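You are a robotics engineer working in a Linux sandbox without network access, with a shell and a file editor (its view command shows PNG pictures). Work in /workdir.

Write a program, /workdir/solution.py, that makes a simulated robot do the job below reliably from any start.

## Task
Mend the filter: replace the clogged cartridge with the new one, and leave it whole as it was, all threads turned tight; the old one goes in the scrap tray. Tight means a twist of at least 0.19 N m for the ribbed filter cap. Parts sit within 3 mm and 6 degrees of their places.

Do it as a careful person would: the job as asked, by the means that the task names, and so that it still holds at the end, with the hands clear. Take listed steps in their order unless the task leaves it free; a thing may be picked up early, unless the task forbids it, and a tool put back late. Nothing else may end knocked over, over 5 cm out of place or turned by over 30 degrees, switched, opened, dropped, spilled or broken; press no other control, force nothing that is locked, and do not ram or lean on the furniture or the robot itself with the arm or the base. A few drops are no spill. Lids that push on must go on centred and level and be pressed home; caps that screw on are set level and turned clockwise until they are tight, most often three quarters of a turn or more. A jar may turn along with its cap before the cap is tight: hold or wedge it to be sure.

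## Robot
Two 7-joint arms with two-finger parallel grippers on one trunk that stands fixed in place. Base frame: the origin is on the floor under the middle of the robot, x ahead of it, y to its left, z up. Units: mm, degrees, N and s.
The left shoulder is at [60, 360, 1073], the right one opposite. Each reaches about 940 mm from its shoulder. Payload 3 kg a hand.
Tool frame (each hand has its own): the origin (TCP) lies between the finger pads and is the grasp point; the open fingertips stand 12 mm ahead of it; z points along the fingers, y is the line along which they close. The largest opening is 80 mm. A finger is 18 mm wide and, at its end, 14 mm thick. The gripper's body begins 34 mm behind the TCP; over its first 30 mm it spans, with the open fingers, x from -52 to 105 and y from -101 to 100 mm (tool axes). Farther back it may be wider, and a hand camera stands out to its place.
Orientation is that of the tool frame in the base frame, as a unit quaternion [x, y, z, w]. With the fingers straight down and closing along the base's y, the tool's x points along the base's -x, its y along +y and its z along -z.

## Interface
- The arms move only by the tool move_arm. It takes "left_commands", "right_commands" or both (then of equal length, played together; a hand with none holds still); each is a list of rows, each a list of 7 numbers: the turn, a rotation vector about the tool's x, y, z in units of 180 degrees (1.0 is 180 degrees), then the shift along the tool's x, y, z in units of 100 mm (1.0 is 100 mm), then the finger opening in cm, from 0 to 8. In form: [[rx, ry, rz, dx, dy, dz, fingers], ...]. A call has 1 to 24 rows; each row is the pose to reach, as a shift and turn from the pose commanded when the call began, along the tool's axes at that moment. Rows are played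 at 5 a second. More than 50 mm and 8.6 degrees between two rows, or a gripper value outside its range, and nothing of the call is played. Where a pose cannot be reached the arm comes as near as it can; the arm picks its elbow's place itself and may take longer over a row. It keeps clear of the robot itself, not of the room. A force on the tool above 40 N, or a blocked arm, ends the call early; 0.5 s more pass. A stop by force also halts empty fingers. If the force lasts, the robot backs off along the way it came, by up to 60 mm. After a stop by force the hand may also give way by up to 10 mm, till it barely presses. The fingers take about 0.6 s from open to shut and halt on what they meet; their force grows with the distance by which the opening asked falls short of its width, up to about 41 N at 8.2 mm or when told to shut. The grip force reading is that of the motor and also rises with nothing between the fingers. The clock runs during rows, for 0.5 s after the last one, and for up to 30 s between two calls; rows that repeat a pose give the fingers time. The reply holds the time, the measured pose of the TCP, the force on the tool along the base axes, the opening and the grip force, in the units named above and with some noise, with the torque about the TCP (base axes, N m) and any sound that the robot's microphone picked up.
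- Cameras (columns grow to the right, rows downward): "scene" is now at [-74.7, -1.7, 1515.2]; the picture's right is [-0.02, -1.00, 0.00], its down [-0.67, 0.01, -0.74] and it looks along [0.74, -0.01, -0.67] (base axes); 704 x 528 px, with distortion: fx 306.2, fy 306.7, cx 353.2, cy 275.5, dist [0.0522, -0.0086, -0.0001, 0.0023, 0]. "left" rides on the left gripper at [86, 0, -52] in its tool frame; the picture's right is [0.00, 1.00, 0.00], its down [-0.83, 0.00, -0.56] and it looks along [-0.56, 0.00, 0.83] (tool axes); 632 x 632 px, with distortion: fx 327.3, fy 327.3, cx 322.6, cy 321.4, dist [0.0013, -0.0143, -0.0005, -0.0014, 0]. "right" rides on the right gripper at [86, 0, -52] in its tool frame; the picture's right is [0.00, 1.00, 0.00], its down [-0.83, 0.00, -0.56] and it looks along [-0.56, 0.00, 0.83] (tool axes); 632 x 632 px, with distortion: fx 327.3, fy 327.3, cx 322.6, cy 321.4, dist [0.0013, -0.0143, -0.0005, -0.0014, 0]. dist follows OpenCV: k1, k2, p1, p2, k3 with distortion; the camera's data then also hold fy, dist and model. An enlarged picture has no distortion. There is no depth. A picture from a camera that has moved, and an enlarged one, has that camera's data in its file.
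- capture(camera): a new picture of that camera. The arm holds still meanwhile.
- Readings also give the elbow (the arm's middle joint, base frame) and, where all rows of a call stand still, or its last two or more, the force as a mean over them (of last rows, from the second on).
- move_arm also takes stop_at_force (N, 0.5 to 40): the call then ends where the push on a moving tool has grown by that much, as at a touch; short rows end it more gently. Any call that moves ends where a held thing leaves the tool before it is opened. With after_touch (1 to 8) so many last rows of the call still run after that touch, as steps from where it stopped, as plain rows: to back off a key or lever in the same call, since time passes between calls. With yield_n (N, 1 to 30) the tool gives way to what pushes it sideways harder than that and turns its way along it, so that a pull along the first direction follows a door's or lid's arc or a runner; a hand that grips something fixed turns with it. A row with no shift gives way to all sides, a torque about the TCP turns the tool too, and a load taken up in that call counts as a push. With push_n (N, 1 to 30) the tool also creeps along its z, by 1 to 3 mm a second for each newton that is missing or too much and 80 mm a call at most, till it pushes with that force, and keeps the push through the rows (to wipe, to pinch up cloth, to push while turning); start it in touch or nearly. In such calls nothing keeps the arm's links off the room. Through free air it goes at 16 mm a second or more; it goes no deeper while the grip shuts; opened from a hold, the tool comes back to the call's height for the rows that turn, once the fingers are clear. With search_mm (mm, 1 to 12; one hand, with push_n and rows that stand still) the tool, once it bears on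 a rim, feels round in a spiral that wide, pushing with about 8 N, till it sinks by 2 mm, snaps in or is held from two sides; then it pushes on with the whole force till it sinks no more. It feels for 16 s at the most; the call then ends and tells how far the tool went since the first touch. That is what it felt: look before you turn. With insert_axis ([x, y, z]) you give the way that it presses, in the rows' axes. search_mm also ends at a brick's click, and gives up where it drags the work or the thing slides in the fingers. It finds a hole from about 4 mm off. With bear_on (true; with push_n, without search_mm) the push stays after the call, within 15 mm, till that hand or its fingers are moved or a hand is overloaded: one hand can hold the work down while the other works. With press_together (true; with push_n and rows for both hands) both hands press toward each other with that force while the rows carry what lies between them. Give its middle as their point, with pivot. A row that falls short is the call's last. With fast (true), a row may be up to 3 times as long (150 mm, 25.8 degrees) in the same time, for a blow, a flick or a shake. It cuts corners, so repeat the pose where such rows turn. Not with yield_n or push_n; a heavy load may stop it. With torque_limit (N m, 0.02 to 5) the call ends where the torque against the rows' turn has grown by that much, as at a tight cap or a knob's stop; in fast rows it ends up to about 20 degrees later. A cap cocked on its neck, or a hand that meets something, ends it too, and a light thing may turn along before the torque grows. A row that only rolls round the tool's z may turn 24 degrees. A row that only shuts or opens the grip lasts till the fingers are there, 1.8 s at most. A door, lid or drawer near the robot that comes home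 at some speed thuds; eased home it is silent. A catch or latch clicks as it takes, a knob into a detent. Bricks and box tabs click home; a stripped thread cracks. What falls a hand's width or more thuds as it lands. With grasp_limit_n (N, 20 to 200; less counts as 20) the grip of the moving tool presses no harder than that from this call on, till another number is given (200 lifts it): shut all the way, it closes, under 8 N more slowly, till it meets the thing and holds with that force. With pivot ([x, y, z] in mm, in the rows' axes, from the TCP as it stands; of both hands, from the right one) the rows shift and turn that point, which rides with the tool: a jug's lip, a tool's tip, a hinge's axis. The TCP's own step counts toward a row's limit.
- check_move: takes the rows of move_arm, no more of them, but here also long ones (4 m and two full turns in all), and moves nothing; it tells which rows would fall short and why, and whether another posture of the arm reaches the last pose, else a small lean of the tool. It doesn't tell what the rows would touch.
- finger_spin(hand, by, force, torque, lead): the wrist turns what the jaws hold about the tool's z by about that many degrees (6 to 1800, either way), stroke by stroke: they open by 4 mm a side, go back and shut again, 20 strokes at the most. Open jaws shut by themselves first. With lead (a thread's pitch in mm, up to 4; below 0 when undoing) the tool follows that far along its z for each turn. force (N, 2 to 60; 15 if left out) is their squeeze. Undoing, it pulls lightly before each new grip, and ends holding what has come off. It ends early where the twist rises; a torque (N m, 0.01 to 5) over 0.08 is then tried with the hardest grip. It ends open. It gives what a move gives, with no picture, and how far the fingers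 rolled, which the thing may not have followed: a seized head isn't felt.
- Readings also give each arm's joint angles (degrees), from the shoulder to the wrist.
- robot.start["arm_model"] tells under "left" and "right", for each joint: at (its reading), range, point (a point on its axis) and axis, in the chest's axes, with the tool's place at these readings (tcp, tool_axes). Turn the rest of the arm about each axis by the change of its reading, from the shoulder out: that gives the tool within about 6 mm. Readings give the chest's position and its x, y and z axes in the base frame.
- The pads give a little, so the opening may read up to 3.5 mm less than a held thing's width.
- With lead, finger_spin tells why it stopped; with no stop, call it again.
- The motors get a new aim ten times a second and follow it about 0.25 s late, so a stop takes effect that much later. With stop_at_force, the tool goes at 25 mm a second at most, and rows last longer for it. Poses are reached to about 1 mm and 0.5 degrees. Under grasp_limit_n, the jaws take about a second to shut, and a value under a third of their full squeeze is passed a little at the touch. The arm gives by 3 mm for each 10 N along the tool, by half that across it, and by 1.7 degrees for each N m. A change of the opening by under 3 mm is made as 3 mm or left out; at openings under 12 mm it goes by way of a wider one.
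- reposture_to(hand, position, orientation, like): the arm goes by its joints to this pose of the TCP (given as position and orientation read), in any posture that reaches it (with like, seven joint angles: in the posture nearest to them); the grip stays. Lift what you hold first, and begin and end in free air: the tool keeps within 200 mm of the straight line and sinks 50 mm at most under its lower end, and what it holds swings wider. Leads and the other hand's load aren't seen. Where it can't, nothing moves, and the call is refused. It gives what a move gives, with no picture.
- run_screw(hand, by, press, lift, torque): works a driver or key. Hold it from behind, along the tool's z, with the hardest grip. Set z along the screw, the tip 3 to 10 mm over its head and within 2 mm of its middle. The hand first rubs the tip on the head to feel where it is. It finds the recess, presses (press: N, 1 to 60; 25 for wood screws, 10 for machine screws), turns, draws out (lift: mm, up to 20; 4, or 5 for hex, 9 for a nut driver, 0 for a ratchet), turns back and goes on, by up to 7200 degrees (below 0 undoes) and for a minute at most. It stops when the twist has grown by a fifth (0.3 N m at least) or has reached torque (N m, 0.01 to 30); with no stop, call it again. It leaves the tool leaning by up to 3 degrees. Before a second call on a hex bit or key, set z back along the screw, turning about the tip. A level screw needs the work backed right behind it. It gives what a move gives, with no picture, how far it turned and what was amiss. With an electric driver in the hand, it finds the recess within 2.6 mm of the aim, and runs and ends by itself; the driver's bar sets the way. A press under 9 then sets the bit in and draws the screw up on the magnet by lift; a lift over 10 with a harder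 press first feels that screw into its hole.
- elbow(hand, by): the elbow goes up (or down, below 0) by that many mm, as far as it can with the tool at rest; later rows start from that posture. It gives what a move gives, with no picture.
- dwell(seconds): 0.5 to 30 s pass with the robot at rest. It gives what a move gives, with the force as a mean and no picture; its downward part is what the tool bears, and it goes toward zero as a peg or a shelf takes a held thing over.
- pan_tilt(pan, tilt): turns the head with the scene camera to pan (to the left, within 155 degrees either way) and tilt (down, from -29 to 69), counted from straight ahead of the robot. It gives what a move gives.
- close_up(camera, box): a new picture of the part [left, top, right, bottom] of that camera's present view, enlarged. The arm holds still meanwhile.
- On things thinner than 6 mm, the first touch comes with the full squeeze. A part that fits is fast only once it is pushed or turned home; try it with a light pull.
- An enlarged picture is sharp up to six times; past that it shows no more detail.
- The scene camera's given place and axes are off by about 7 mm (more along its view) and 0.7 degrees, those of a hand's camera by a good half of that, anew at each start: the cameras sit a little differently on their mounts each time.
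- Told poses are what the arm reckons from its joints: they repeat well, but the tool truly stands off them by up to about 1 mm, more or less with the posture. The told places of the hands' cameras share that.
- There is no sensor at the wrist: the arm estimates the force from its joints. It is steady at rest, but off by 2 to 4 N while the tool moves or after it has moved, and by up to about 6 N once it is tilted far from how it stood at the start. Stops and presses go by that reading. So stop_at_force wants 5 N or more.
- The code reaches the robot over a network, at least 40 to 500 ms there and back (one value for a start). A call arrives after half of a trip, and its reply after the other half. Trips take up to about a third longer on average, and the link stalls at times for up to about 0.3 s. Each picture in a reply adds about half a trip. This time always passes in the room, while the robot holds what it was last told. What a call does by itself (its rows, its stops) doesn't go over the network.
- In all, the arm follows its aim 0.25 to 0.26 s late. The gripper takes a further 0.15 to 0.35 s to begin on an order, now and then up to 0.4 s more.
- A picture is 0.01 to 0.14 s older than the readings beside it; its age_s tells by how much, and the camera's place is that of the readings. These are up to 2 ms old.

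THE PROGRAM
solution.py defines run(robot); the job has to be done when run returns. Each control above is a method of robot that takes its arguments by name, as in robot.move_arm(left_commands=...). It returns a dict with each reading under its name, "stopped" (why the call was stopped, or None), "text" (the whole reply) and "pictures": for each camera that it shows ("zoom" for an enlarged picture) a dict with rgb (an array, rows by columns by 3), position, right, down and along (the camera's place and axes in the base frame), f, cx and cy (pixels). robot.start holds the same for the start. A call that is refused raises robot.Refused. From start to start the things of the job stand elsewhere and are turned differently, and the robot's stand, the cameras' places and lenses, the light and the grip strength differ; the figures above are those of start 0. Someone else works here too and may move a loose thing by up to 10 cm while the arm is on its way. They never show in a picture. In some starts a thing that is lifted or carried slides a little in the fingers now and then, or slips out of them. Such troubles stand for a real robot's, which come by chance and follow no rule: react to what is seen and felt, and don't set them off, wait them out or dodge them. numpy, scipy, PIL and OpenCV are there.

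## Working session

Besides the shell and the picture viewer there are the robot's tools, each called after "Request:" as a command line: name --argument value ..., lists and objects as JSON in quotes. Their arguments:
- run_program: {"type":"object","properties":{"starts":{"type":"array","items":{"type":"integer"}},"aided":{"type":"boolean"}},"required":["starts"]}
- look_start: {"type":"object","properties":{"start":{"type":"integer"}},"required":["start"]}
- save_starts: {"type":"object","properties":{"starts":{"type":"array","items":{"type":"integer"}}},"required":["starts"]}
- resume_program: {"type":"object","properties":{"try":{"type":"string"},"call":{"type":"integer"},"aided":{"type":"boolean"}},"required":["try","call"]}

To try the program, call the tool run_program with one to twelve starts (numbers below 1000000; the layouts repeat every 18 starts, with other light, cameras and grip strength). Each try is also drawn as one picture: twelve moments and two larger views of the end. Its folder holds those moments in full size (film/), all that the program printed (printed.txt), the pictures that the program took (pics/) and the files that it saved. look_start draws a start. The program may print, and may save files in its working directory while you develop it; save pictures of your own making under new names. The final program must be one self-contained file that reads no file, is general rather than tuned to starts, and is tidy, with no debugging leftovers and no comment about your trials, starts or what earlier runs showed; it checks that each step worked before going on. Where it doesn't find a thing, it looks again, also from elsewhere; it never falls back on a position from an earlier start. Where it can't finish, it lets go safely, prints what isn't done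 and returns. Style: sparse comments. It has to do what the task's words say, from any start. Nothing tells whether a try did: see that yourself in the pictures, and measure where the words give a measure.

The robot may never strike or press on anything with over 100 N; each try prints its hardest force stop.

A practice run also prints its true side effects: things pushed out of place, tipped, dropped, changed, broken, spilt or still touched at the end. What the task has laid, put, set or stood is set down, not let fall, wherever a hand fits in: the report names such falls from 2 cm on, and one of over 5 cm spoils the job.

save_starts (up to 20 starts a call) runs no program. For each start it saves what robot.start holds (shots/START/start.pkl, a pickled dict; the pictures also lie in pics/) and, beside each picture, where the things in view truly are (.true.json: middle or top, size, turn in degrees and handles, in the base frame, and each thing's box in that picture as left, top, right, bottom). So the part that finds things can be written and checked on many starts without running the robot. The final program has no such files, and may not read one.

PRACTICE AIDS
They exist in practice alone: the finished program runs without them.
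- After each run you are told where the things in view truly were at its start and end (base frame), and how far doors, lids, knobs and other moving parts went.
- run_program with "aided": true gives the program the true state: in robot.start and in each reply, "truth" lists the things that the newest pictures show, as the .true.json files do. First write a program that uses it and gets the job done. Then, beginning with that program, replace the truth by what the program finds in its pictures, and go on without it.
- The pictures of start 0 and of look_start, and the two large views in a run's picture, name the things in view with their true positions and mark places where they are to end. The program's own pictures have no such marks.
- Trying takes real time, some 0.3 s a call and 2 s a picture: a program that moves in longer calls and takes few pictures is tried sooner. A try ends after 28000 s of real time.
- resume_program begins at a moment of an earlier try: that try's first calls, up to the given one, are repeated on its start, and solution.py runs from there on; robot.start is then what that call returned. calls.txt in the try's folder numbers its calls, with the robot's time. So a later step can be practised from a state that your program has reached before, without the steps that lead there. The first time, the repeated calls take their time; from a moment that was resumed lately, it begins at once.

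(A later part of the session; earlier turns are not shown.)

```bash
cd /workdir && cat dev/e_world.py; cat dev/z_dev.py dev/x_cfg.py dev/x_drop.py
```

```text
# ---------------------------------------------------------------- the bench

TRAY, TRAY_FLOOR = np.array([100.0, 75.0, 35.0]), 4.0
CARD = np.array([134.0, 210.0, 265.0])
CELL = 5.0
GRID = np.stack(np.meshgrid(np.arange(250, 1300, CELL), np.arange(-900, 900, CELL), indexing="ij"), -1)
Slab = namedtuple("Slab", "origin axes")


def resting(shape, place, floor, lean=0.0, heading=0.0):
    """The shape with its middle over that place, lying on the floor at that lean."""
    axis = turn(UP * heading) @ turn([0, lean, 0]) @ UP
    r, h = shape.corners.T
    lowest = (h * axis[2] - r * norm(axis[:2])).min()
    return Part(shape, np.r_[place[:2] - axis[:2] * shape.height / 2, floor - lowest], axis)


def from_cylinder(points, foot, axis, radius, height):
    h = (points - foot) @ axis
    r = norm(points - foot - h[..., None] * axis, axis=-1)
    return from_box(np.stack([r - radius, abs(h - height / 2) - height / 2], -1))


def from_box(beyond):
    return norm(np.maximum(beyond, 0), axis=-1) + np.minimum(beyond.max(-1), 0)


def finger_points(opening):
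    return np.array([(x, s * (opening / 2 + y + (0.8 * max(-z - 5, 0) if y else 0)), z) for s in (-1, 1)
                     for x in (-9, 0, 9) for y in (0, 7, 14) for z in (12, 4, -4, -12, -22, -32)])


PALM = np.array([(x, y, z) for x in np.linspace(-52, 105, 12) for z in (-34, -50, -66, -85)
                 for y in np.linspace(-1, 1, 15) * np.interp(x, [35, 105], [101, 26])]
                + [(65 * math.cos(a), 65 * math.sin(a), z) for a in np.arange(0, 6.2, 0.5)
                   for z in (-120, -160, -200, -240)])


class Bench:
    """Where things were last seen, and the room they leave."""

    def __init__(self):
        self.level = 740.0
        self.top = self.free = self.tray = self.card = None
        self.sides = -np.inf, np.inf
        self.parts, self.last_seen = {}, {}

    def note(self, part):
        for shape, height in part.shape.members.items():
            self.parts[shape] = self.last_seen[shape] = part.carrying(shape, height)
        return part

    def forget(self, part):
        for shape in part.shape.members:
            self.parts.pop(shape, None)

    def others(self, part):
        return [other for shape, other in self.parts.items() if shape not in part.shape.members]

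    def whole(self, part):
        """The part together with all that stands on it."""
        shape = part.shape
        for other in self.others(part):
            if norm((other.top - part.top)[:2]) < 20 and other.top[2] > part.top[2]:
                shape = shape.under(other.shape, (other.foot - part.foot) @ part.axis)
        return part._replace(shape=shape)

    def chart(self, view):
        pixels = view.project(np.dstack([GRID, np.full(GRID.shape[:2], self.level)]))
        green = np.uint8((sample(view.classes[..., GREEN].copy(), pixels) > 0.4) & view.shows(pixels))
        green = cv2.morphologyEx(cv2.medianBlur(green, 3), cv2.MORPH_OPEN, np.ones((3, 3), np.uint8))
        outline = max(cv2.findContours(green, cv2.RETR_EXTERNAL, cv2.CHAIN_APPROX_SIMPLE)[0], key=cv2.contourArea)
        top = cv2.fillConvexPoly(0 * green, cv2.convexHull(outline), 1)
        self.top, self.free = (cv2.distanceTransform(m, cv2.DIST_L2, 5) * CELL for m in (top, green & top))
        self.sides = np.percentile(GRID[top > 0, 1], (1, 99)) + (-70, 70)

    def find_tray(self, view):
        floor = np.dstack([GRID, np.full(GRID.shape[:2], self.level + TRAY[2] * 0.7)])
        pixels = view.project(floor)
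        red = (sample(view.classes[..., RED].copy(), pixels) > 0.5) & view.shows(pixels) & (self.top > 0)
        red = cv2.morphologyEx(np.uint8(red), cv2.MORPH_OPEN, np.ones((2, 2), np.uint8))
        if red.sum() * CELL ** 2 < 1.5 * TRAY[0] * TRAY[1]:
            return False
        centre, size, heading = cv2.minAreaRect(np.float32(GRID[red > 0]))
        if abs(np.sort(size)[::-1] / 2 - TRAY[:2] - 4).max() > 16:
            return False
        self.tray = Slab(np.r_[centre, self.level], turn(UP * (heading + 90 * (size[0] < size[1]))))
        return True

    def find_card(self, view):
        t = np.linspace(0, 1, 24)[:, None]
        corners = [CARD * c for c in ([0, -1, 0], [0, 1, 0], [1, 1, 1], [1, -1, 1])]
        sides = [(corners[0], corners[1], -unit(CARD * [1, 0, 1])),
                 (corners[1], corners[2], [0, 1, 0]), (corners[0], corners[3], [0, -1, 0])]
        points = np.vstack([a + t * (b - a) for a, b, _ in sides])
        normals = np.vstack([0 * t + n for _, _, n in sides])
        places = GRID[::3, ::3][self.top[::3, ::3] > 100]
        places, headings, reach = np.c_[places, np.full(len(places), self.level)], np.arange(-45, 46, 5), 14
        for _ in range(2):
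            tried = []
            for heading in headings:
                axes = turn(UP * heading)
                edges = Edges(points @ axes.T + places.mean(0), normals @ axes.T,
                              np.full(len(points), WHITE), np.ones(len(points), bool))
                scores = view.match(edges, places - places.mean(0), reach)
                tried.append((scores.max(), heading, places[scores.argmax()]))
            score, heading, place = max(tried, key=lambda t: t[0])
            places = place + [(x, y, 0) for x in range(-18, 19, 3) for y in range(-18, 19, 3)]
            headings, reach = heading + np.arange(-4, 5), 5
        if score > 0.35:
            self.card = Slab(place, turn(UP * heading))

    def in_filter(self, part):
        return norm((part.middle - self.parts[BODY].foot)[:2]) < 25

    def in_tray(self, point, margin=0.0):
        if not self.tray:
            return np.zeros(point.shape[:-1], bool)
        return (abs((point - self.tray.origin) @ self.tray.axes)[..., :2] < TRAY[:2] - margin).all(-1)

    def clearance(self, points, ignore=()):
        """The least distance of the points from the table and from all else."""
        return np.minimum(points[..., 2].min(-1) - self.level + 4, self.distance(points, ignore))

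    def distance(self, points, ignore=()):
        """The least distance of the points from what stands on the table and from a wall beside it."""
        gaps = [points[..., 1] - self.sides[0], self.sides[1] - points[..., 1]]
        for shape, part in self.parts.items():
            if shape not in ignore:
                gaps.append(from_cylinder(points, part.foot, part.axis, shape.radius, shape.height))
            if shape is BODY:
                gaps.append(from_cylinder(points, part.foot, UP, 62, 38))
                gaps.append(from_cylinder(points, part.foot, UP, 90, 6))
        if self.tray:
            p = (points - self.tray.origin) @ self.tray.axes
            wall = abs(from_box(abs(p[..., :2]) - TRAY[:2] + 2)) - 4
            gaps.append(from_box(np.stack([wall, p[..., 2] - TRAY[2]], -1)))
        if self.card:
            gaps.append(self.from_card(points) - 5)
        return np.min(gaps, axis=0).min(-1)

    def from_card(self, points):
        p = (points - self.card.origin) @ self.card.axes
        face = p @ unit(np.array([-CARD[2], 0, CARD[0]]))
        return from_box(np.stack([face, abs(p[..., 1]) - CARD[1], p[..., 2] - CARD[2]], -1))

    def room_for(self, part):
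        """Whether no other known thing takes up the part's place."""
        others = [] if BODY in part.shape.members else self.others(part)
        return (all(from_cylinder(part.middle, o.foot, o.axis, o.shape.radius, o.shape.height) > 0 for o in others)
                and (not self.card or self.from_card(part.middle) > -15))

    def free_places(self, near):
        """Places on the bare table, well away from its edge, the nearest first."""
        places, room = GRID[::6, ::6], np.minimum(self.top[::6, ::6] - 30, self.free[::6, ::6] + 15)
        cost = norm(places - near[:2], axis=-1) - 2 * np.minimum(room, 110)
        return places[room > 60][np.argsort(cost[room > 60])]

    def spot(self, view, shape, near=None, leans=None):
        """The best matches, as (merit, part), of the shape resting on the table in this view."""
        places = GRID[self.top > 0]
        if near is not None:
            places = places[norm(places - near[:2], axis=1) < 150]
        places = np.c_[places, np.zeros(len(places))]
        places[:, 2] = TRAY_FLOOR * self.in_tray(places)
        others = self.others(Part(shape, None, None))
        tint = view.classes[..., shape.pieces[0][0]].copy()
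        hits = []
        for lean in leans or shape.leans:
            span = 1 if lean % 180 == 0 else 180 if shape in (NEW, OLD) else 360
            for heading in np.arange(0, span, 1100 / shape.height):
                part = resting(shape, np.zeros(2), self.level, lean, heading)
                shifts = places
                for height in (0.25, 0.8) if shape.height > 120 else (0.3, 0.5, 0.7):
                    pixels = view.project(part.point(height * shape.height) + shifts)
                    i, j = np.clip(pixels + 0.5, 0, view.size - 1).astype(int).T
                    keep = view.shows(pixels) & ((tint[j, i] > 0.3) | (height == 0.25))
                    shifts = shifts[keep]
                squares = shifts[:, 0] // 80 * 100 + shifts[:, 1] // 80
                for square in np.unique(squares):
                    group = shifts[squares == square]
                    here = part.shifted(group.mean(0))
                    scores = view.match(view.edges(here, spacing=5), group - group.mean(0), 4)
                    hits.append((scores.max(), part.shifted(group[scores.argmax()])))
        found = []
        for score, part in sorted(hits, key=lambda h: -h[0]):
            twins = [p for _, p in found if norm(p.middle - part.middle) < 30]
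            if score < 0.3 or len(found) >= 6:
                break
            alike = [p for p in twins if abs(p.lean - part.lean) < 15]
            if len(alike) < 2 and all(angle(p.axis, part.axis) > 50 for p in alike) and (
                    near is not None or len(twins) < 3):
                lean = 8 if part.lean % 180 > 1 else 0.1
                part = fit([view], part, others, (8, 8, 2, lean, lean), (5, 3, 2))
                if self.room_for(part):
                    found.append((merit(view, part, others, 1.5), part))
        return sorted(found, key=lambda f: -f[0])




# ---- development wrapper
import pickle, time, traceback
np.set_printoptions(precision=2, suppress=True, linewidth=200)
TRUE_NAMES = {NEW: 'cartridge', OLD: 'clogged cartridge', CAP: 'ribbed filter cap', STOPPER: 'cartridge stopper', BODY: 'washer filter body'}
DEV = dict(truth={}, n=0, clock=0, calls=[], views=[], hook=None)
class Spy:
    def __init__(s, robot):
        s._r = robot; s.start = robot.start; s.Refused = robot.Refused; s._see('start', {}, robot.start); DEV['n'] = 0
    def _see(s, name, kw, r):
        DEV['n'] += 1; DEV['clock'] = r.get('clock', DEV['clock'])
        for t in r.get('truth', []):
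            if 'centre' in t: DEV['truth'][t['name']] = (DEV['n'], t)
        c = dict(r)
        if 'pictures' in c: c['pictures'] = {k: {a: b for a, b in p.items() if a != 'rgb'} for k, p in c['pictures'].items()}
        DEV['calls'].append((name, kw, c))
        if r.get('stopped'): print('      stop:', r['stopped'][:200])
        ex = {k: v for k, v in r.items() if not k.startswith(('left_', 'right_', 'chest', 'head', 'text', 'truth', 'pictures', 'clock', 'stopped', 'arm_model', 'taken', 'left joints', 'right joints'))}
        ex = {k: v for k, v in ex.items() if not k.startswith(('stops so far', 'hardest press')) and 'times; it has' not in k}
        if ex: print('extra', ex) if 'heard' not in ex else OUT.append('      heard %s %s' % (DEV['n'], ex))
    def __getattr__(s, name):
        def call(**kw):
            r = getattr(s._r, name)(**kw); s._see(name, kw, r); return r
        return call
_View_init = View.__init__
def _init(self, camera, picture, jaws=None):
    _View_init(self, camera, picture, jaws); self.n = DEV['n']
View.__init__ = _init
def log(tag, part, values=None, *views):
    s = '%3d %4.0fs %-7s' % (DEV['n'], DEV['clock'], tag)
    if part is not None:
        kind = next(iter(part.shape.members)); m = part.point(kind.height / 2)
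        s += ' %s%s %s %.0f*' % (kind.name[:7], '+' * (len(part.shape.members) - 1), m.round(0), part.lean)
        n, t = DEV['truth'].get(TRUE_NAMES[kind], (0, None))
        if t:
            s += ' err %s %s*%s' % ((m - t['centre']).round(1), t['tilt'], '' if n == DEV['n'] else ' (@%d)' % n)
        for v in views:
            DEV['views'].append((tag, v.n, v.camera.name, v.camera.error.copy(), v.jaws, [(k.name, h) for k, h in part.shape.members.items()], part.foot, part.axis))
    OUT.append(s + ' ' + ('' if values is None else str(np.array(values, float).round(2))))
OUT = []
_print = print
def print(*a):
    s = ' '.join(map(str, a)); OUT.append(s)
    if not s.startswith(('      stop: stopped in row', '==')) or 'as much as was asked' not in s and 'torque grew' not in s and not s.startswith('=='):
        _print('[%d %.0fs]' % (DEV['n'], DEV['clock']), s[:260] if 'Traceback' not in s else s[-900:])
_run = run
def run(robot):
    t = time.process_time()
    try:
        _run(Spy(robot))
    except Exception:
        print(traceback.format_exc())
    import resource; print('cpu %.0f' % (time.process_time() - t), 'clock', DEV['clock'], 'MB', resource.getrusage(0).ru_maxrss // 1024)
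    open('log.txt', 'w').write('\n'.join(OUT) + '\n')
    pickle.dump(dict(calls=DEV['calls'], views=DEV['views']), open('rec.pkl', 'wb'))

DROP_SHAPES = [('stopper', False), ('stopper', False), ('old cartridge', False), ('new cartridge', False), ('cap', False), ('cap', True)]
DROP_CALLS = [0, 1, 1, 1]


# ---- test harness: lets a held part fall once, at a random moment
import os, random
random.seed(os.urandom(8))
DROP = dict(shape=random.choice(DROP_SHAPES), skip=random.choice(DROP_CALLS), done=False)
_play = Arm.play
def _play_and_drop(self, steps, **options):
    if self.held and not DROP['done'] and self.held.shape.name == DROP['shape'][0] and norm(steps[-1][1]) > 15 and not options:
        if (DROP['shape'][0] == 'cap') and (DROP['shape'][1] != (NEW in JOB[0].bench.parts and JOB[0].inside(NEW))):
            return _play(self, steps, **options)
        DROP['skip'] -= 1
        if DROP['skip'] < 0:
            DROP['done'] = True
            k = random.randint(1, len(steps))
            held, self.held = self.held, None
            self.opening = 0.0
            rows = steps[:k]
            self.robot.move_arm(**{self.side + '_commands': [[*map(float, np.r_[np.divide(w, 180), np.divide(d, 100)]), 0 if i < k - 3 else (self.width + 8) / 10] for i, (w, d) in enumerate(rows + rows[-1:] * (k < 4) * 2)]})
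            self.read(self.robot.move_arm(**{self.side + '_commands': [[0] * 6 + [(self.width + 3) / 10]] * 2}))
            self.read(self.robot.move_arm(**{self.side + '_commands': [[0] * 7] * 2}))
            self.aim = self.position, self.axes
            print('TEST DROP', DROP['shape'], self.position.round())
            raise Trouble(f"the {held.shape.name} slipped out of the fingers")
    return _play(self, steps, **options)
Arm.play = _play_and_drop
JOB = []
_job_init = Job.__init__
def _keep(self, robot):
    _job_init(self, robot); JOB.append(self)
Job.__init__ = _keep
```

```bash
cd /workdir && cat dev/f_hands.py
```

```text
# ---------------------------------------------------------------- finding and handling

# Grades of merit.
FAINT, SEEN, CLEAR, SURE = 0.3, 0.42, 0.54, 0.6
# Views of a thing: the hand's extra tilt, its roll and its distance.
TWO_SIDES = ((0, -80, 55), (0, 0, 70))
ALL_ROUND = ((0, 0, 70), (0, 55, 45), (0, -105, 45), (25, -30, 40), (42, 0, 35))
# Sideways shifts to try, in the tool's axes, when a part does not go into its seat.
NUDGES = ((0, 0), (0, 0), (1.3, 0), (-1.3, 0), (0, 1.3), (0, -1.3), (2.6, 0), (-2.6, 0))
Find = namedtuple("Find", "merit part views")
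Plan = namedtuple("Plan", "arm grip part axes goal goal_axes")


def grip_on(shape, height, slant, skew=0):
    """The shape in the tool's axes, gripped at that height with the fingers at that slant to its axis."""
    axis = UP @ pointing(0, slant) @ turn(UP * skew)
    return Part(shape, -height * axis, axis)


def grips_on(shape, lean, for_seat):
    """All ways to grip the shape as it rests at that lean, the straightest first."""
    for slant in sorted(range(-170, 181, 10), key=lambda s: abs(s - 2) + 25 * (s < 0)):
        tips = 12 * math.cos(math.radians(slant)) + 9 * abs(math.sin(math.radians(slant)))
        if for_seat and abs(slant) > 70:
            continue
        if shape is CAP:
            yield grip_on(shape, 50 if abs(slant) <= 90 else 16, slant)
        elif shape is STOPPER:
            yield grip_on(shape, 13.5 + tips if for_seat else 11, slant)
        elif abs(slant) <= 110:
            yield grip_on(shape, 85 + max(tips, 9), slant)
    if shape is STOPPER and not for_seat:
        for tilt, skew in itertools.product((0, 15, -15), range(0, 360, 10)):
            yield grip_on(shape, 11, lean + tilt, skew)


def width_at(grip):
    """The least and the most that the fingers' opening may read in that grip."""
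    if grip.shape is not STOPPER:
        return 2 * grip.shape.radius - 4.2, 2 * grip.shape.radius + 2.8
    return (11.5, 18.5) if -grip.foot @ grip.axis > 15 else (18.5, 35.5)


def opening_for(grip):
    return min(width_at(grip)[1] + (12 if grip.shape is STOPPER else 18.5), 80)


def give_of(part, sideways, up):
    lean = 0.01 if BODY in part.shape.members else 2 if part.lean < 15 else 8
    return sideways, sideways, up, lean, lean


class Worker:
    """Finds, takes and sets down parts with either arm."""

    def __init__(self, robot):
        self.robot = robot
        self.right, self.left = self.arms = Arm(robot, "right"), Arm(robot, "left")
        self.head = Camera("scene")
        self.bench = Bench()
        self.busy = self.right
        self.unplaced = set()

    def travel(self, arm, position, axes):
        """Goes to a pose, over whatever stands in the way."""
        lean, roll = arm.way(position, axes)
        hull = np.vstack([PALM, finger_points(arm.width)] + ([arm.held.surface()] if arm.held else []))
        t = np.linspace(0, 1, 16)[:, None]
        hulls = hull @ (arm.axes @ turn(lean * t) @ turn(UP * roll * t)).transpose(0, 2, 1)
        far, margin = norm((position - arm.position)[:2]) > 80, 30 if arm.held else 20
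        for height in np.arange(min(position[2], arm.position[2]), 1200, 10):
            start, end = (np.r_[p[:2], max(p[2], height)] for p in (arm.aim[0], position))
            swept = hulls + (start + t * (end - start))[:, None]
            # Long ways also pass over the height of a cartridge, wherever it may stand by now.
            if self.bench.clearance(swept).min() > (margin if far else 6) and (
                    not far or swept[..., 2].min() > self.bench.level + 105 + margin):
                break
        if start[2] > arm.aim[0][2] + 3:
            arm.move(start)
        arm.move(end, axes)
        if end[2] > position[2]:
            arm.move(position, axes)

    def rest(self, arm):
        """Draws the arm back in line with its shoulder, so that the elbow does not swing out."""
        middle, ahead, back = (np.array([x, math.copysign(y, arm.shoulder[1]), 1120])
                               for x, y in ((660, 120), (660, 340), (420, 340)))
        if norm(arm.position - back) > 20:
            self.busy = arm
            for place in (middle, ahead) if arm.joints[5] < 15 else (ahead,):
                self.travel(arm, place, pointing(0))
                arm.straighten()
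            arm.move(back)

    def use(self, arm):
        self.rest(self.left if arm is self.right else self.right)
        self.busy = arm

    def by_nearness(self, part):
        return sorted(self.arms, key=lambda arm: norm(part.middle - arm.shoulder))

    def overviews(self):
        """Pictures from the head: as it stands, then turned to other directions."""
        for arm in self.arms:
            self.rest(arm)
        for direction in (None, (20, 45), (-20, 45), (0, 42)):
            if direction:
                self.robot.pan_tilt(pan=direction[0], tilt=direction[1])
            yield View(self.head, self.robot.capture(camera="scene")["pictures"]["scene"])

    def view_of(self, arm, part, tilt=0, roll=0, distance=70):
        """A picture of the part from the arm's camera, if the arm gets near enough."""
        top = part.middle + UP * abs(part.axis[2]) * part.shape.height / 2
        hull = np.vstack([PALM, finger_points(80)])
        for extra, rise in itertools.product((0, 10, 20, 30, 45), (0, 30, 60, 90, 130)):
            axes = pointing(arm.bearing(top), min(tilt + extra, 50)) @ turn(UP * roll * arm.wrist_sense)
            position = top - axes[:, 2] * distance + UP * rise
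            if (position[2] > self.bench.level + 130 and self.bench.clearance(position + hull @ axes.T) > 10
                    and arm.solve(position, axes) is not None):
                self.use(arm)
                self.travel(arm, position, axes)
                return arm.look()

    def study(self, arm, guess, stances=TWO_SIDES):
        """Measures a part near the guess from several sides. Returns None if it is not there."""
        others = self.bench.others(guess)
        for _ in range(3):
            first = self.view_of(arm, guess, *stances[0])
            if first is None:
                return None
            part = fit([first], slide([first], guess, 32, others), others, give_of(guess, 4, 1))
            hits = [(merit(first, part, others, 2) * self.bench.room_for(part), part)]
            if hits[0][0] < SURE or part.lean > 15 or guess.shape in self.unplaced:
                hits += self.bench.spot(first, guess.shape, guess.middle)
            score, part = max(hits, key=lambda hit: hit[0])
            log("first", part, [h[0] for h in hits], first)
            if score < SEEN:
                return None
            if norm(part.middle - guess.middle) < 40:
                break
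            guess = part
        views = [first, *filter(None, (self.view_of(arm, part, *stance) for stance in stances[1:]))]
        if stances is ALL_ROUND:
            parts = [fit(views, part, others, give_of(part, 10, 10), (6, 5, 4, 3, 2, 1, 0.7), arm.camera)]
        else:
            parts = [fit(views, hit, others, give_of(hit, 5, 1 if len(hits) > 1 else 3), (5, 3, 2, 1, 0.7))
                     for s, hit in hits if s > score - 0.2 and norm(hit.middle - part.middle) < 40]
        part = max(parts, key=lambda p: likeness(views, p, others))
        merits = [merit(view, part, others) for view in views]
        log("study", part, merits, *views)
        if np.mean(merits) > SEEN and min(merits) > FAINT:
            return Find(np.mean(merits), part, views)

    def sightings(self, shape):
        """Places where the shape may be: as the head sees the table, then as the hands do."""
        bench, whole = self.bench, next(self.overviews())
        table = whole.project(np.pad(GRID[bench.top > 0], ((0, 0), (0, 1)), constant_values=bench.level))
        (left, top), (right, bottom) = np.clip([table.min(0) - (10, 40), table.max(0) + 10], 0, whole.size - 1)
        hits, width = [], (right - left) * 0.4
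        for x in np.linspace(left, right - width, 3):
            zoom = self.robot.close_up(camera="scene", box=[int(n) for n in (x, top, x + width, bottom)])
            hits += bench.spot(View(self.head, zoom["pictures"]["zoom"]), shape)
        tried = []
        for score, part in sorted(hits, key=lambda hit: -hit[0]):
            log("sighted", part, score)
            if score > SEEN and len(tried) < 3 and all(norm(part.middle - p) > 40 for p in tried):
                tried.append(part.middle)
                yield part
        for y, x in itertools.product((350, 100, -150, -400), (580, 820)):
            mark = resting(CAP, np.array([x, y]), bench.level + 40)
            view = self.view_of(self.by_nearness(mark)[0], mark, 0, 0, 130)
            hits = bench.spot(view, shape) if view else []
            yield from (part for score, part in hits[:1] if score > SEEN + 0.08)

    def find(self, shape):
        """Finds a loose part, beginning where it was last seen."""
        bench = self.bench
        known = [bench.last_seen[shape]] if shape in bench.last_seen else []
        finds = []
        for guess in itertools.chain([bench.whole(known[0])] if shape in bench.parts else known, self.sightings(shape)):
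            finds += filter(None, [self.study(self.by_nearness(guess)[0], guess)])
            if finds and finds[-1].merit > CLEAR:
                break
            if not finds:
                bench.forget(guess)
        if not finds:
            raise Trouble(f"the {shape.name} is nowhere to be seen")
        best = max(finds, key=lambda found: found.merit)
        bench.note(best.part)
        return best

    def still_there(self, view, part, others, within=3, least=SEEN):
        seen = fit([view], part, others, (2, 2, 0.3, 0.5, 0.5), (2, 1, 0.7))
        log("there", seen, [merit(view, seen, others), *(seen.foot - part.foot)], view)
        if merit(view, seen, others) < least or norm(seen.middle - part.middle) > within:
            raise Trouble(f"the {part.shape.name} has moved")
        return seen

    def stances(self, grip, part):
        """The hand's outline, and the tool axes with which it holds the part there from above, clear of the table."""
        hull = np.vstack([PALM, finger_points(opening_for(grip))]) - grip.foot
        options = turn(np.arange(-180, 180, 15)[:, None] * part.axis) @ frame(part.axis) @ frame(grip.axis).T
        lowest = part.foot[2] + (options[:, 2] @ hull.T).min(1)
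        return hull, options[(options[:, 2, 2] < -0.2) & (lowest > self.bench.level)]

    def fitting_axes(self, arm, grip, part, margin):
        """Tool axes with which the arm can hold the part at that place, and well above it."""
        bench = self.bench
        ignore = set(part.shape.members) | set(grip.shape.members)
        if bench.in_filter(part):
            ignore |= set(bench.whole(bench.parts[BODY]).shape.members)
        hull, options = self.stances(grip, part)
        easy = pointing(arm.bearing(part.middle), 10)
        for axes in options[np.argsort(-np.einsum("nij,ij->n", options, easy))]:
            if bench.clearance(part.foot + hull @ axes.T, ignore) > margin and all(
                    arm.solve(part.foot - axes @ grip.foot + UP * up, axes) is not None for up in (0, 100)):
                return axes

    def plan(self, part, goals, for_seat):
        """An arm and a grip that take the part from where it is to one of the goals, which all lean alike."""
        shape = next(iter(part.shape.members))
        parts = [part, part.flipped()] if shape in (NEW, OLD) and part.lean > 45 else [part]
        grips = [grip for grip in grips_on(shape, part.lean, for_seat) if goals and len(self.stances(grip, goals[0])[1])]
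        for margin, grip, arm, part in itertools.product((12, 3), grips, self.by_nearness(part), parts):
            axes = self.fitting_axes(arm, grip, part, margin)
            for goal in goals if axes is not None else ():
                goal_axes = self.fitting_axes(arm, grip, goal, margin)
                if goal_axes is not None:
                    return Plan(arm, grip, part, axes, goal, goal_axes)

    def parking(self, shape, lean, near, room):
        """The shape at that lean on free places of the table, the roomy ones first."""
        bench, places = self.bench, []
        for least, place in itertools.product((room, 50), bench.free_places(near)[:250]):
            if len(places) < 12 and all(norm(place - other) > 55 for other in places) and bench.distance(
                    resting(CAP, place, bench.level + 10).surface(), shape.members) > least:
                places.append(place)
        headings = np.random.permutation(8) * 45 if lean % 180 else [0]
        return [resting(shape, place, bench.level, lean, heading) for place in places for heading in headings]

    def reach_for(self, arm, grip, part, axes):
        """Brings the open fingers round the part."""
        position, axes = pose_for(grip, part, axes)
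        self.use(arm)
        arm.opening = opening_for(grip)
        self.travel(arm, position + UP * 45, axes)
        self.still_there(arm.look(), part, self.bench.others(part))
        if arm.move(position, axes, step=5, stop_at_force=9) and norm(arm.position - position) > 5:
            raise Trouble(f"something is in the way of the {part.shape.name}")

    def close_on(self, arm, grip, limit=200):
        arm.jaws(0, grasp_limit_n=limit)
        log("closed", None, arm.width)
        least, most = width_at(grip)
        if not least < arm.width < most:
            raise Trouble(f"the fingers missed the {grip.shape.name}")

    def lift(self, arm, part, height):
        self.bench.forget(part)
        self.unplaced |= set(part.shape.members)
        arm.hold(part)
        arm.held_width = arm.width
        start = arm.aim[0]
        if all(arm.move(start + UP * 12, step=2, stop_at_force=10) for _ in range(2)):
            self.release(arm)
            raise Trouble(f"the {part.shape.name} is stuck")
        arm.move(start + UP * height, step=15)

    def pick(self, plan):
        self.reach_for(plan.arm, plan.grip, plan.part, plan.axes)
        self.close_on(plan.arm, plan.grip)
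        clear = self.bench.level + (160 if plan.part.shape.height > 100 else 185) - plan.part.foot[2]
        self.lift(plan.arm, plan.part, clear if self.bench.in_filter(plan.part) else 30)

    def review(self, arm):
        """Looks how the held part sits in the fingers now."""
        view = arm.look()
        score, load = follow([view], arm.load, self.bench.others(arm.held), 16, arm.axes.T[::2])
        log("held", load, [score, *(load.foot - arm.load.foot)], view)
        if score < FAINT:
            raise Trouble(f"the {load.shape.name} sits badly in the fingers")
        arm.hold(load)
        return view

    def lower(self, arm, goal):
        """Lowers the load till it touches. Returns by how much it then stands above the goal."""
        above = (arm.load.foot - goal.foot)[2]
        if above < 12 or not arm.rise(6 - above, 5, stop_at_force=7):
            arm.rise((goal.foot - arm.load.foot)[2] - 8, 1.5, stop_at_force=6)
        log("lowered", arm.load, (arm.load.foot - goal.foot))
        return (arm.load.foot - goal.foot)[2]

    def release(self, arm):
        part = self.bench.note(arm.load)
        self.unplaced -= set(part.shape.members)
        arm.jaws(arm.width + 22)
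        arm.rise(50)
        return part

    def seat(self, arm, goal, axes, base, height):
        """Puts the load into its seat on the base, lining the two up from that height."""
        self.travel(arm, *pose_for(arm.held, goal.shifted(UP * (height + 25)), axes))
        self.review(arm)
        for nudge in NUDGES:
            arm.move(*pose_for(arm.held, goal.shifted(UP * height), axes), step=12)
            for _ in range(3):
                seen = self.still_there(self.review(arm), base, self.bench.others(base) + [arm.load], least=FAINT)
                aim = goal.shifted((seen.top - base.top + unit(axes.T[:2] * [1, 1, 0]).T @ nudge) * [1, 1, 0])
                position, axes = pose_for(arm.held, aim.shifted(UP * height), axes)
                off = norm(position - arm.position)
                arm.move(position, axes)
                if off < 2.5:
                    break
            if abs(self.lower(arm, goal)) < 4:
                return self.release(arm)
            arm.rise(height - (arm.load.foot - goal.foot)[2])
        raise Trouble(f"the {goal.shape.name} does not go into its seat")

    def bare(self, view, goal, load):
        """Whether the view shows nothing but table or tray at the goal."""
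        a = np.arange(0, 6.2, 0.3)
        ring = np.column_stack([np.cos(a), np.sin(a), 0 * a])
        floor = np.r_[goal.middle[:2], self.bench.level] + np.vstack([ring * r for r in (12, 28, 44)])
        rays = floor[:, None] + np.linspace(0, 1, 80)[:, None] * (view.eye - floor)[:, None]
        pixels = view.project(floor)
        seen = view.shows(pixels) & ~(load.contains(rays) | view.in_hand(rays)).any(1)
        colour = RED if self.bench.in_tray(goal.middle) else GREEN
        share = (sample(view.classes[..., colour].copy(), pixels)[seen] > 0.3).sum()
        log("bare", None, [share, seen.sum()])
        return share >= 0.75 * seen.sum()

    def set_down(self, arm, goal, axes):
        """Sets the load down on the table or in the tray."""
        self.travel(arm, *pose_for(arm.held, goal.shifted(UP * 125), axes))
        if not self.bare(self.review(arm), goal, arm.load):
            raise Trouble(f"the place for the {goal.shape.name} is not free")
        for _ in range(3):
            arm.move(*pose_for(arm.held, goal.shifted(UP * 25), axes))
            self.review(arm)
            arm.move(*pose_for(arm.held, goal.shifted(UP * 20), axes))
            if abs(self.lower(arm, goal)) < 6:
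                return self.release(arm)
        raise Trouble(f"the {goal.shape.name} does not come down where it should")

    def park(self, arm, near):
        """Sets the load down on a free place."""
        shape = arm.held.shape
        for margin, lean in itertools.product((20, 4), shape.leans[:2]):
            for goal in self.parking(shape, lean, near, 60):
                axes = self.fitting_axes(arm, arm.held, goal, margin)
                if axes is not None:
                    return self.set_down(arm, goal, axes)
        raise Trouble(f"there is no room for the {shape.name}")

    def stopover(self, part):
        """A plan that puts the part where there is room, and closer to upright if it can."""
        for lean in (37, 60, 120, 140, 180) if part.shape is STOPPER else part.shape.leans:
            plan = self.plan(part, self.parking(part.shape, lean, np.array([520, part.middle[1] / 2]), 100), False)
            if plan:
                return plan

    def fetch(self, part, goals):
        """Takes the part so that it can be put at one of the goals; first turns it or makes room, if need be."""
        bench, shape = self.bench, next(iter(part.shape.members))
        for _ in range(5):
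            plan = self.plan(part, goals, goals[0].lean < 45) or self.plan(part, goals[1:], False)
            if plan:
                self.pick(plan)
                return plan
            neighbours = (self.find(other.shape).part for other in bench.others(part)
                          if not bench.in_filter(other) and norm((other.middle - part.middle)[:2]) < 150)
            plan = next(filter(None, map(self.stopover, itertools.chain([part], neighbours))), None)
            if not plan:
                break
            self.pick(plan)
            self.set_down(plan.arm, plan.goal, plan.goal_axes)
            part = self.find(shape).part
        raise Trouble(f"the {part.shape.name} cannot be gripped where it is")

    def let_go(self):
        """After a trouble: frees the busy hand and raises it."""
        arm = self.busy
        for shape in self.unplaced - set(self.bench.parts):
            self.bench.last_seen[shape] = resting(shape, arm.position, self.bench.level, shape.leans[0])
        if arm.held:
            try:
                arm.rise(max(self.bench.level + 190 - arm.load.surface()[:, 2].min(), 1))
                self.park(arm, arm.position)
                return
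            except Trouble as trouble:
                print(f"Trouble: {trouble}.")
        if arm.held:
            arm.rise(self.bench.level - 10 - arm.load.surface()[:, 2].min(), 4, stop_at_force=7)
            self.bench.last_seen.update({shape: arm.load._replace(shape=shape) for shape in arm.held.shape.members})
        arm.jaws(max(arm.opening, arm.width + 15 * (arm.opening == 0), 30))
        arm.rise(min(max(self.bench.level + 220 - arm.position[2], 5), 150))
```

```bash
cd /workdir && cat dev/g_job.py
```

```text
# ---------------------------------------------------------------- the job

STROKE = 150.0
LEAD = PITCH * STROKE / 360
# The arm's torque reading wanders by some 0.15 N m, so the cap is turned well past the 0.19 N m asked.
FIRM_TWIST = 0.45
TRIES = 7


class Job(Worker):
    def __init__(self, robot):
        super().__init__(robot)
        self.surveyed = self.tight = self.checked = False

    @property
    def body(self):
        return self.bench.parts[BODY]

    def inside(self, shape):
        return shape in self.bench.parts and shape in self.bench.whole(self.body).shape.members

    def gap(self, shape):
        """How high a part stands above its seat."""
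        return (self.bench.parts[shape].foot - self.body.foot)[2] - SEATS[shape]

    def home(self, shape, play=0.0):
        return (self.inside(shape) and shape not in self.unplaced and self.bench.parts[shape].lean < 5
                and self.gap(shape) < 3.5 + play)

    def scrapped(self):
        old = self.bench.parts.get(OLD)
        return bool(old and OLD not in self.unplaced and self.bench.in_tray(old.middle, 15)
                    and old.surface()[:, 2].min() < self.bench.level + 15)

    def survey(self):
        """Finds the things, and learns on the filter how the cameras sit."""
        bench = self.bench
        for view in self.overviews():
            bench.chart(view)
            bench.find_card(view)
            hits = bench.spot(view, CLOSED)
            if hits and hits[0][0] > SEEN:
                break
        else:
            raise Trouble("the filter is nowhere to be seen")
        closed = bench.note(hits[0][1])
        for arm in self.arms:
            found = self.study(arm, closed, ALL_ROUND)
            if not found:
                raise Trouble("the filter is not where it seemed to be")
            closed = bench.note(found.part)
        bench.level = closed.foot[2]
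        bench.note(closed._replace(shape=CLOSED.under(OLD, SEATS[OLD]).under(STOPPER, SEATS[STOPPER])))
        view = next(self.overviews())
        for _, seen in bench.spot(view, CLOSED, closed.middle)[:1]:
            turned = swing(unit(seen.middle - view.eye), unit(closed.middle - view.eye))
            self.head.error[3:] += turned @ view.told_axes * (norm(turned) < 3)
        log("cameras", None, [*self.left.camera.error, *self.right.camera.error, *self.head.error[3:]])
        bench.chart(view)
        bench.find_card(view)
        bench.find_tray(view)
        for score, new in bench.spot(view, NEW, leans=(0,))[:1]:
            log("new", new, score, view)
            if score > SEEN:
                bench.note(new)
        self.surveyed = True

    def seated(self, views, guess, play, least=SEEN):
        """Notes the part if the views show it up to that far from the guess."""
        directions = np.eye(3) if guess.shape is STOPPER else UP[None]
        score, part = follow(views, guess, self.bench.others(guess), play, directions)
        log("seated", part, [score, *(part.foot - guess.foot)], *views)
        if score >= least:
            return self.bench.note(part)

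    def inspect(self, arm):
        """Measures the filter, and sees what it holds."""
        bench = self.bench
        whole = bench.whole(self.body)
        loosely_capped = whole._replace(shape=BODY.under(CAP, SEATS[CAP] + THREAD))
        for guess in itertools.chain((whole, self.body, loosely_capped), self.sightings(whole.shape)):
            found = self.study(arm, guess)
            if found:
                break
        else:
            raise Trouble("the filter is nowhere to be seen")
        whole, views = bench.note(found.part._replace(shape=whole.shape)), found.views
        cartridges = [shape for shape in (OLD, NEW) if shape in whole.shape.members] or (OLD, NEW)
        for shape in (CAP, STOPPER, *cartridges):
            if shape in whole.shape.members or shape not in bench.parts:
                bench.parts.pop(shape, None)
                guess = self.body.carrying(shape, SEATS[shape] + THREAD * 0.7 * (shape is CAP))
                # Under the stopper a cartridge hardly shows, but there has to be one.
                covered = shape in cartridges and self.inside(STOPPER)
                if self.seated(views, guess, *((0, 0) if covered else (12,))) and shape is not STOPPER:
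                    break

    def locate(self, shape):
        """A part with what stands on it, whether in the filter or loose."""
        bench = self.bench
        if self.inside(shape):
            return bench.whole(bench.parts[shape])
        if shape is STOPPER and OLD in bench.parts and not self.inside(OLD):
            if STOPPER not in bench.parts or STOPPER in bench.whole(bench.parts[OLD]).shape.members:
                _, old, views = self.find(OLD)
                bench.parts.pop(STOPPER, None)
                for end in (old, old.flipped()) if old.lean > 45 else (old,):
                    if self.seated(views, end.carrying(STOPPER, SEATS[STOPPER] - SEATS[OLD]), 10 * (old.lean < 45)):
                        return bench.parts[STOPPER]
        return self.find(shape).part

    def find_dropped_parts(self):
        for shape in SEATS:
            if shape in self.unplaced and shape not in self.bench.parts:
                self.locate(shape)

    def straddle_cap(self):
        """Brings a hand straight down round the cap. Returns the arm and the grip."""
        cap, grip = self.bench.parts[CAP]._replace(axis=UP), grip_on(CAP, 48, 0)
        for arm in self.arms:
            axes = pointing(arm.bearing(cap.foot))
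            if arm.solve(cap.top + UP * 60, axes) is not None:
                self.reach_for(arm, grip, cap, axes)
                return arm, grip
        raise Trouble("the cap is out of reach")

    def regrip(self, arm, grip, stroke, limit=200):
        """Opens, turns the wrist back for that stroke and grips the cap again."""
        if arm.opening == 0:
            arm.jaws(opening_for(grip))
        arm.roll((arm.model["range"][6].mean() - arm.joints[6]) * arm.wrist_sense - stroke / 2, rate=22)
        self.close_on(arm, grip, limit)

    def stroke(self, arm, degrees, rate, **options):
        """Turns the cap, following its thread."""
        before = arm.aim[0]
        stopped = arm.roll(degrees, PITCH * degrees / 360, rate, **options)
        if not stopped:
            gap = np.clip(self.gap(CAP) + (arm.aim[0] - before)[2], 0, THREAD)
            self.bench.note(self.bench.parts[CAP].shifted(UP * (gap - self.gap(CAP))))
        return stopped

    def pulls_free(self, arm):
        """Tries the cap with a light pull."""
        before = arm.position[2]
        arm.rise(4, 2)
        log("pull", None, arm.position[2] - before)
        if arm.position[2] - before > 2.6:
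            return True
        arm.rise(-4 - LEAD / 2)
        return False

    def take_cap_off(self):
        self.tight = False
        loose = CAP in self.unplaced or self.gap(CAP) > THREAD - 2.5
        thread = -1 if loose else THREAD + 0.5 - max(self.gap(CAP), 0)
        arm, grip = self.straddle_cap()
        self.regrip(arm, grip, -STROKE)
        for count in range(14):
            if thread < 0 and self.pulls_free(arm):
                break
            if count:
                self.regrip(arm, grip, -STROKE)
            self.stroke(arm, -STROKE, 18, torque_limit=FIRM_TWIST if thread < PITCH else 3)
            thread -= LEAD
        else:
            raise Trouble("the cap does not come off")
        self.lift(arm, self.bench.parts[CAP].shifted(UP * 4), 80)
        self.park(arm, self.body.foot + [0, math.copysign(120, arm.shoulder[1]), 0])

    def find_tray(self):
        if not any(self.bench.find_tray(view) for view in self.overviews()):
            raise Trouble("the tray is nowhere to be seen")

    def scrap_old(self):
        old, tray = self.locate(OLD), self.bench.tray
        heading = math.degrees(math.atan2(tray.axes[1, 0], tray.axes[0, 0]))
        goals = [resting(old.shape, tray.origin, self.bench.level + TRAY_FLOOR, lean, heading + turned)
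                 for lean, turned in ((0, 0), (90, 0), (90, 180))]
        plan = self.fetch(old, goals[1:] if old.lean > 45 else goals[:1])
        old = self.set_down(plan.arm, plan.goal, plan.goal_axes)
        try:
            self.still_there(plan.arm.look(), old, self.bench.others(old), 6)
        except Trouble:
            self.find(OLD)

    def insert_new(self):
        goal = self.body.carrying(NEW, SEATS[NEW])
        plan = self.fetch(self.locate(NEW), [goal])
        self.seat(plan.arm, goal, plan.goal_axes, self.body, 94)

    def insert_stopper(self):
        new = self.bench.parts[NEW]
        goal = new.carrying(STOPPER, SEATS[STOPPER] - SEATS[NEW])
        plan = self.fetch(self.locate(STOPPER), [goal])
        self.seat(plan.arm, goal, plan.goal_axes, new, 16)

    def put_cap_on(self):
        goal = self.body.carrying(CAP, SEATS[CAP] + THREAD)
        plan = self.fetch(self.locate(CAP), [goal])
        self.seat(plan.arm, goal, plan.goal_axes, self.bench.whole(self.body), 64)

    def tighten(self):
        arm, grip = self.straddle_cap()
        free = []
        for count in range(12):
            self.regrip(arm, grip, STROKE, 25)
            if count == 0:
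                arm.rise(-1)
            for _ in range(1 if self.gap(CAP) > LEAD + 1 else 3):
                far = self.gap(CAP) > LEAD + 1
                free.append(arm.twist)
                stopped = self.stroke(arm, STROKE if far else STROKE / 3, 15 if far else 3, torque_limit=FIRM_TWIST)
                log("stroke", None, [self.gap(CAP), arm.joints[6], free[-1], arm.twist, bool(stopped)])
                for _ in range(12 if stopped else 0):
                    arm.roll(2)
                    twist = arm.twist - np.median(free)
                    log("twist", None, twist)
                    if twist > FIRM_TWIST:
                        arm.jaws(opening_for(grip))
                        arm.rise(50)
                        self.tight = True
                        return
                if far or stopped:
                    break
        self.unplaced.add(CAP)
        raise Trouble("the cap does not get tight")

    def check(self):
        self.find_tray()
        self.find(OLD)
        self.checked = True

    def undone(self):
        """The steps still to do, in their order, with the arm that looks at the filter before each."""
        if not self.surveyed:
            return [(self.survey, None)]
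        filled = self.home(NEW) and self.home(STOPPER)
        cocked = CAP in self.unplaced or (self.tight and not self.home(CAP))
        return [(step, arm) for step, arm, needed in (
            (self.find_dropped_parts, self.right, self.unplaced - set(self.bench.parts)),
            (self.take_cap_off, self.right, self.inside(CAP) and (cocked or not filled)),
            (self.scrap_old, self.left, not self.scrapped()),
            (self.insert_new, self.right, not self.home(NEW)),
            (self.insert_stopper, self.left, not self.home(STOPPER)),
            (self.put_cap_on, self.right, not self.home(CAP, THREAD + 1)),
            (self.tighten, self.right, not self.tight),
            (self.check, self.right, not self.checked)) if needed]

    def advance(self):
        step, arm = self.undone()[0]
        if step == self.scrap_old:
            self.find_tray()
        if arm:
            self.inspect(arm)
        if step == self.undone()[0][0]:
            log(step.__name__.upper(), None)
            step()

    def attempt(self, action, *arguments):
        try:
            action(*arguments)
            return True
        except (Trouble, self.robot.Refused) as trouble:
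            print(f"Trouble: {trouble}.")
            return False

    def work(self):
        tries = Counter()
        while self.undone() and tries[self.undone()[0]] < TRIES:
            tries[self.undone()[0]] += 1
            if not self.attempt(self.advance):
                any(self.attempt(self.let_go) for _ in range(3))
        for arm in self.arms:
            self.attempt(self.rest, arm)


def run(robot):
    job = Job(robot)
    job.work()
    undone = [step.__name__.replace("_", " ") for step, _ in job.undone()]
    print(f"Not done: {', '.join(undone)}." if undone else "The filter is mended.")
```

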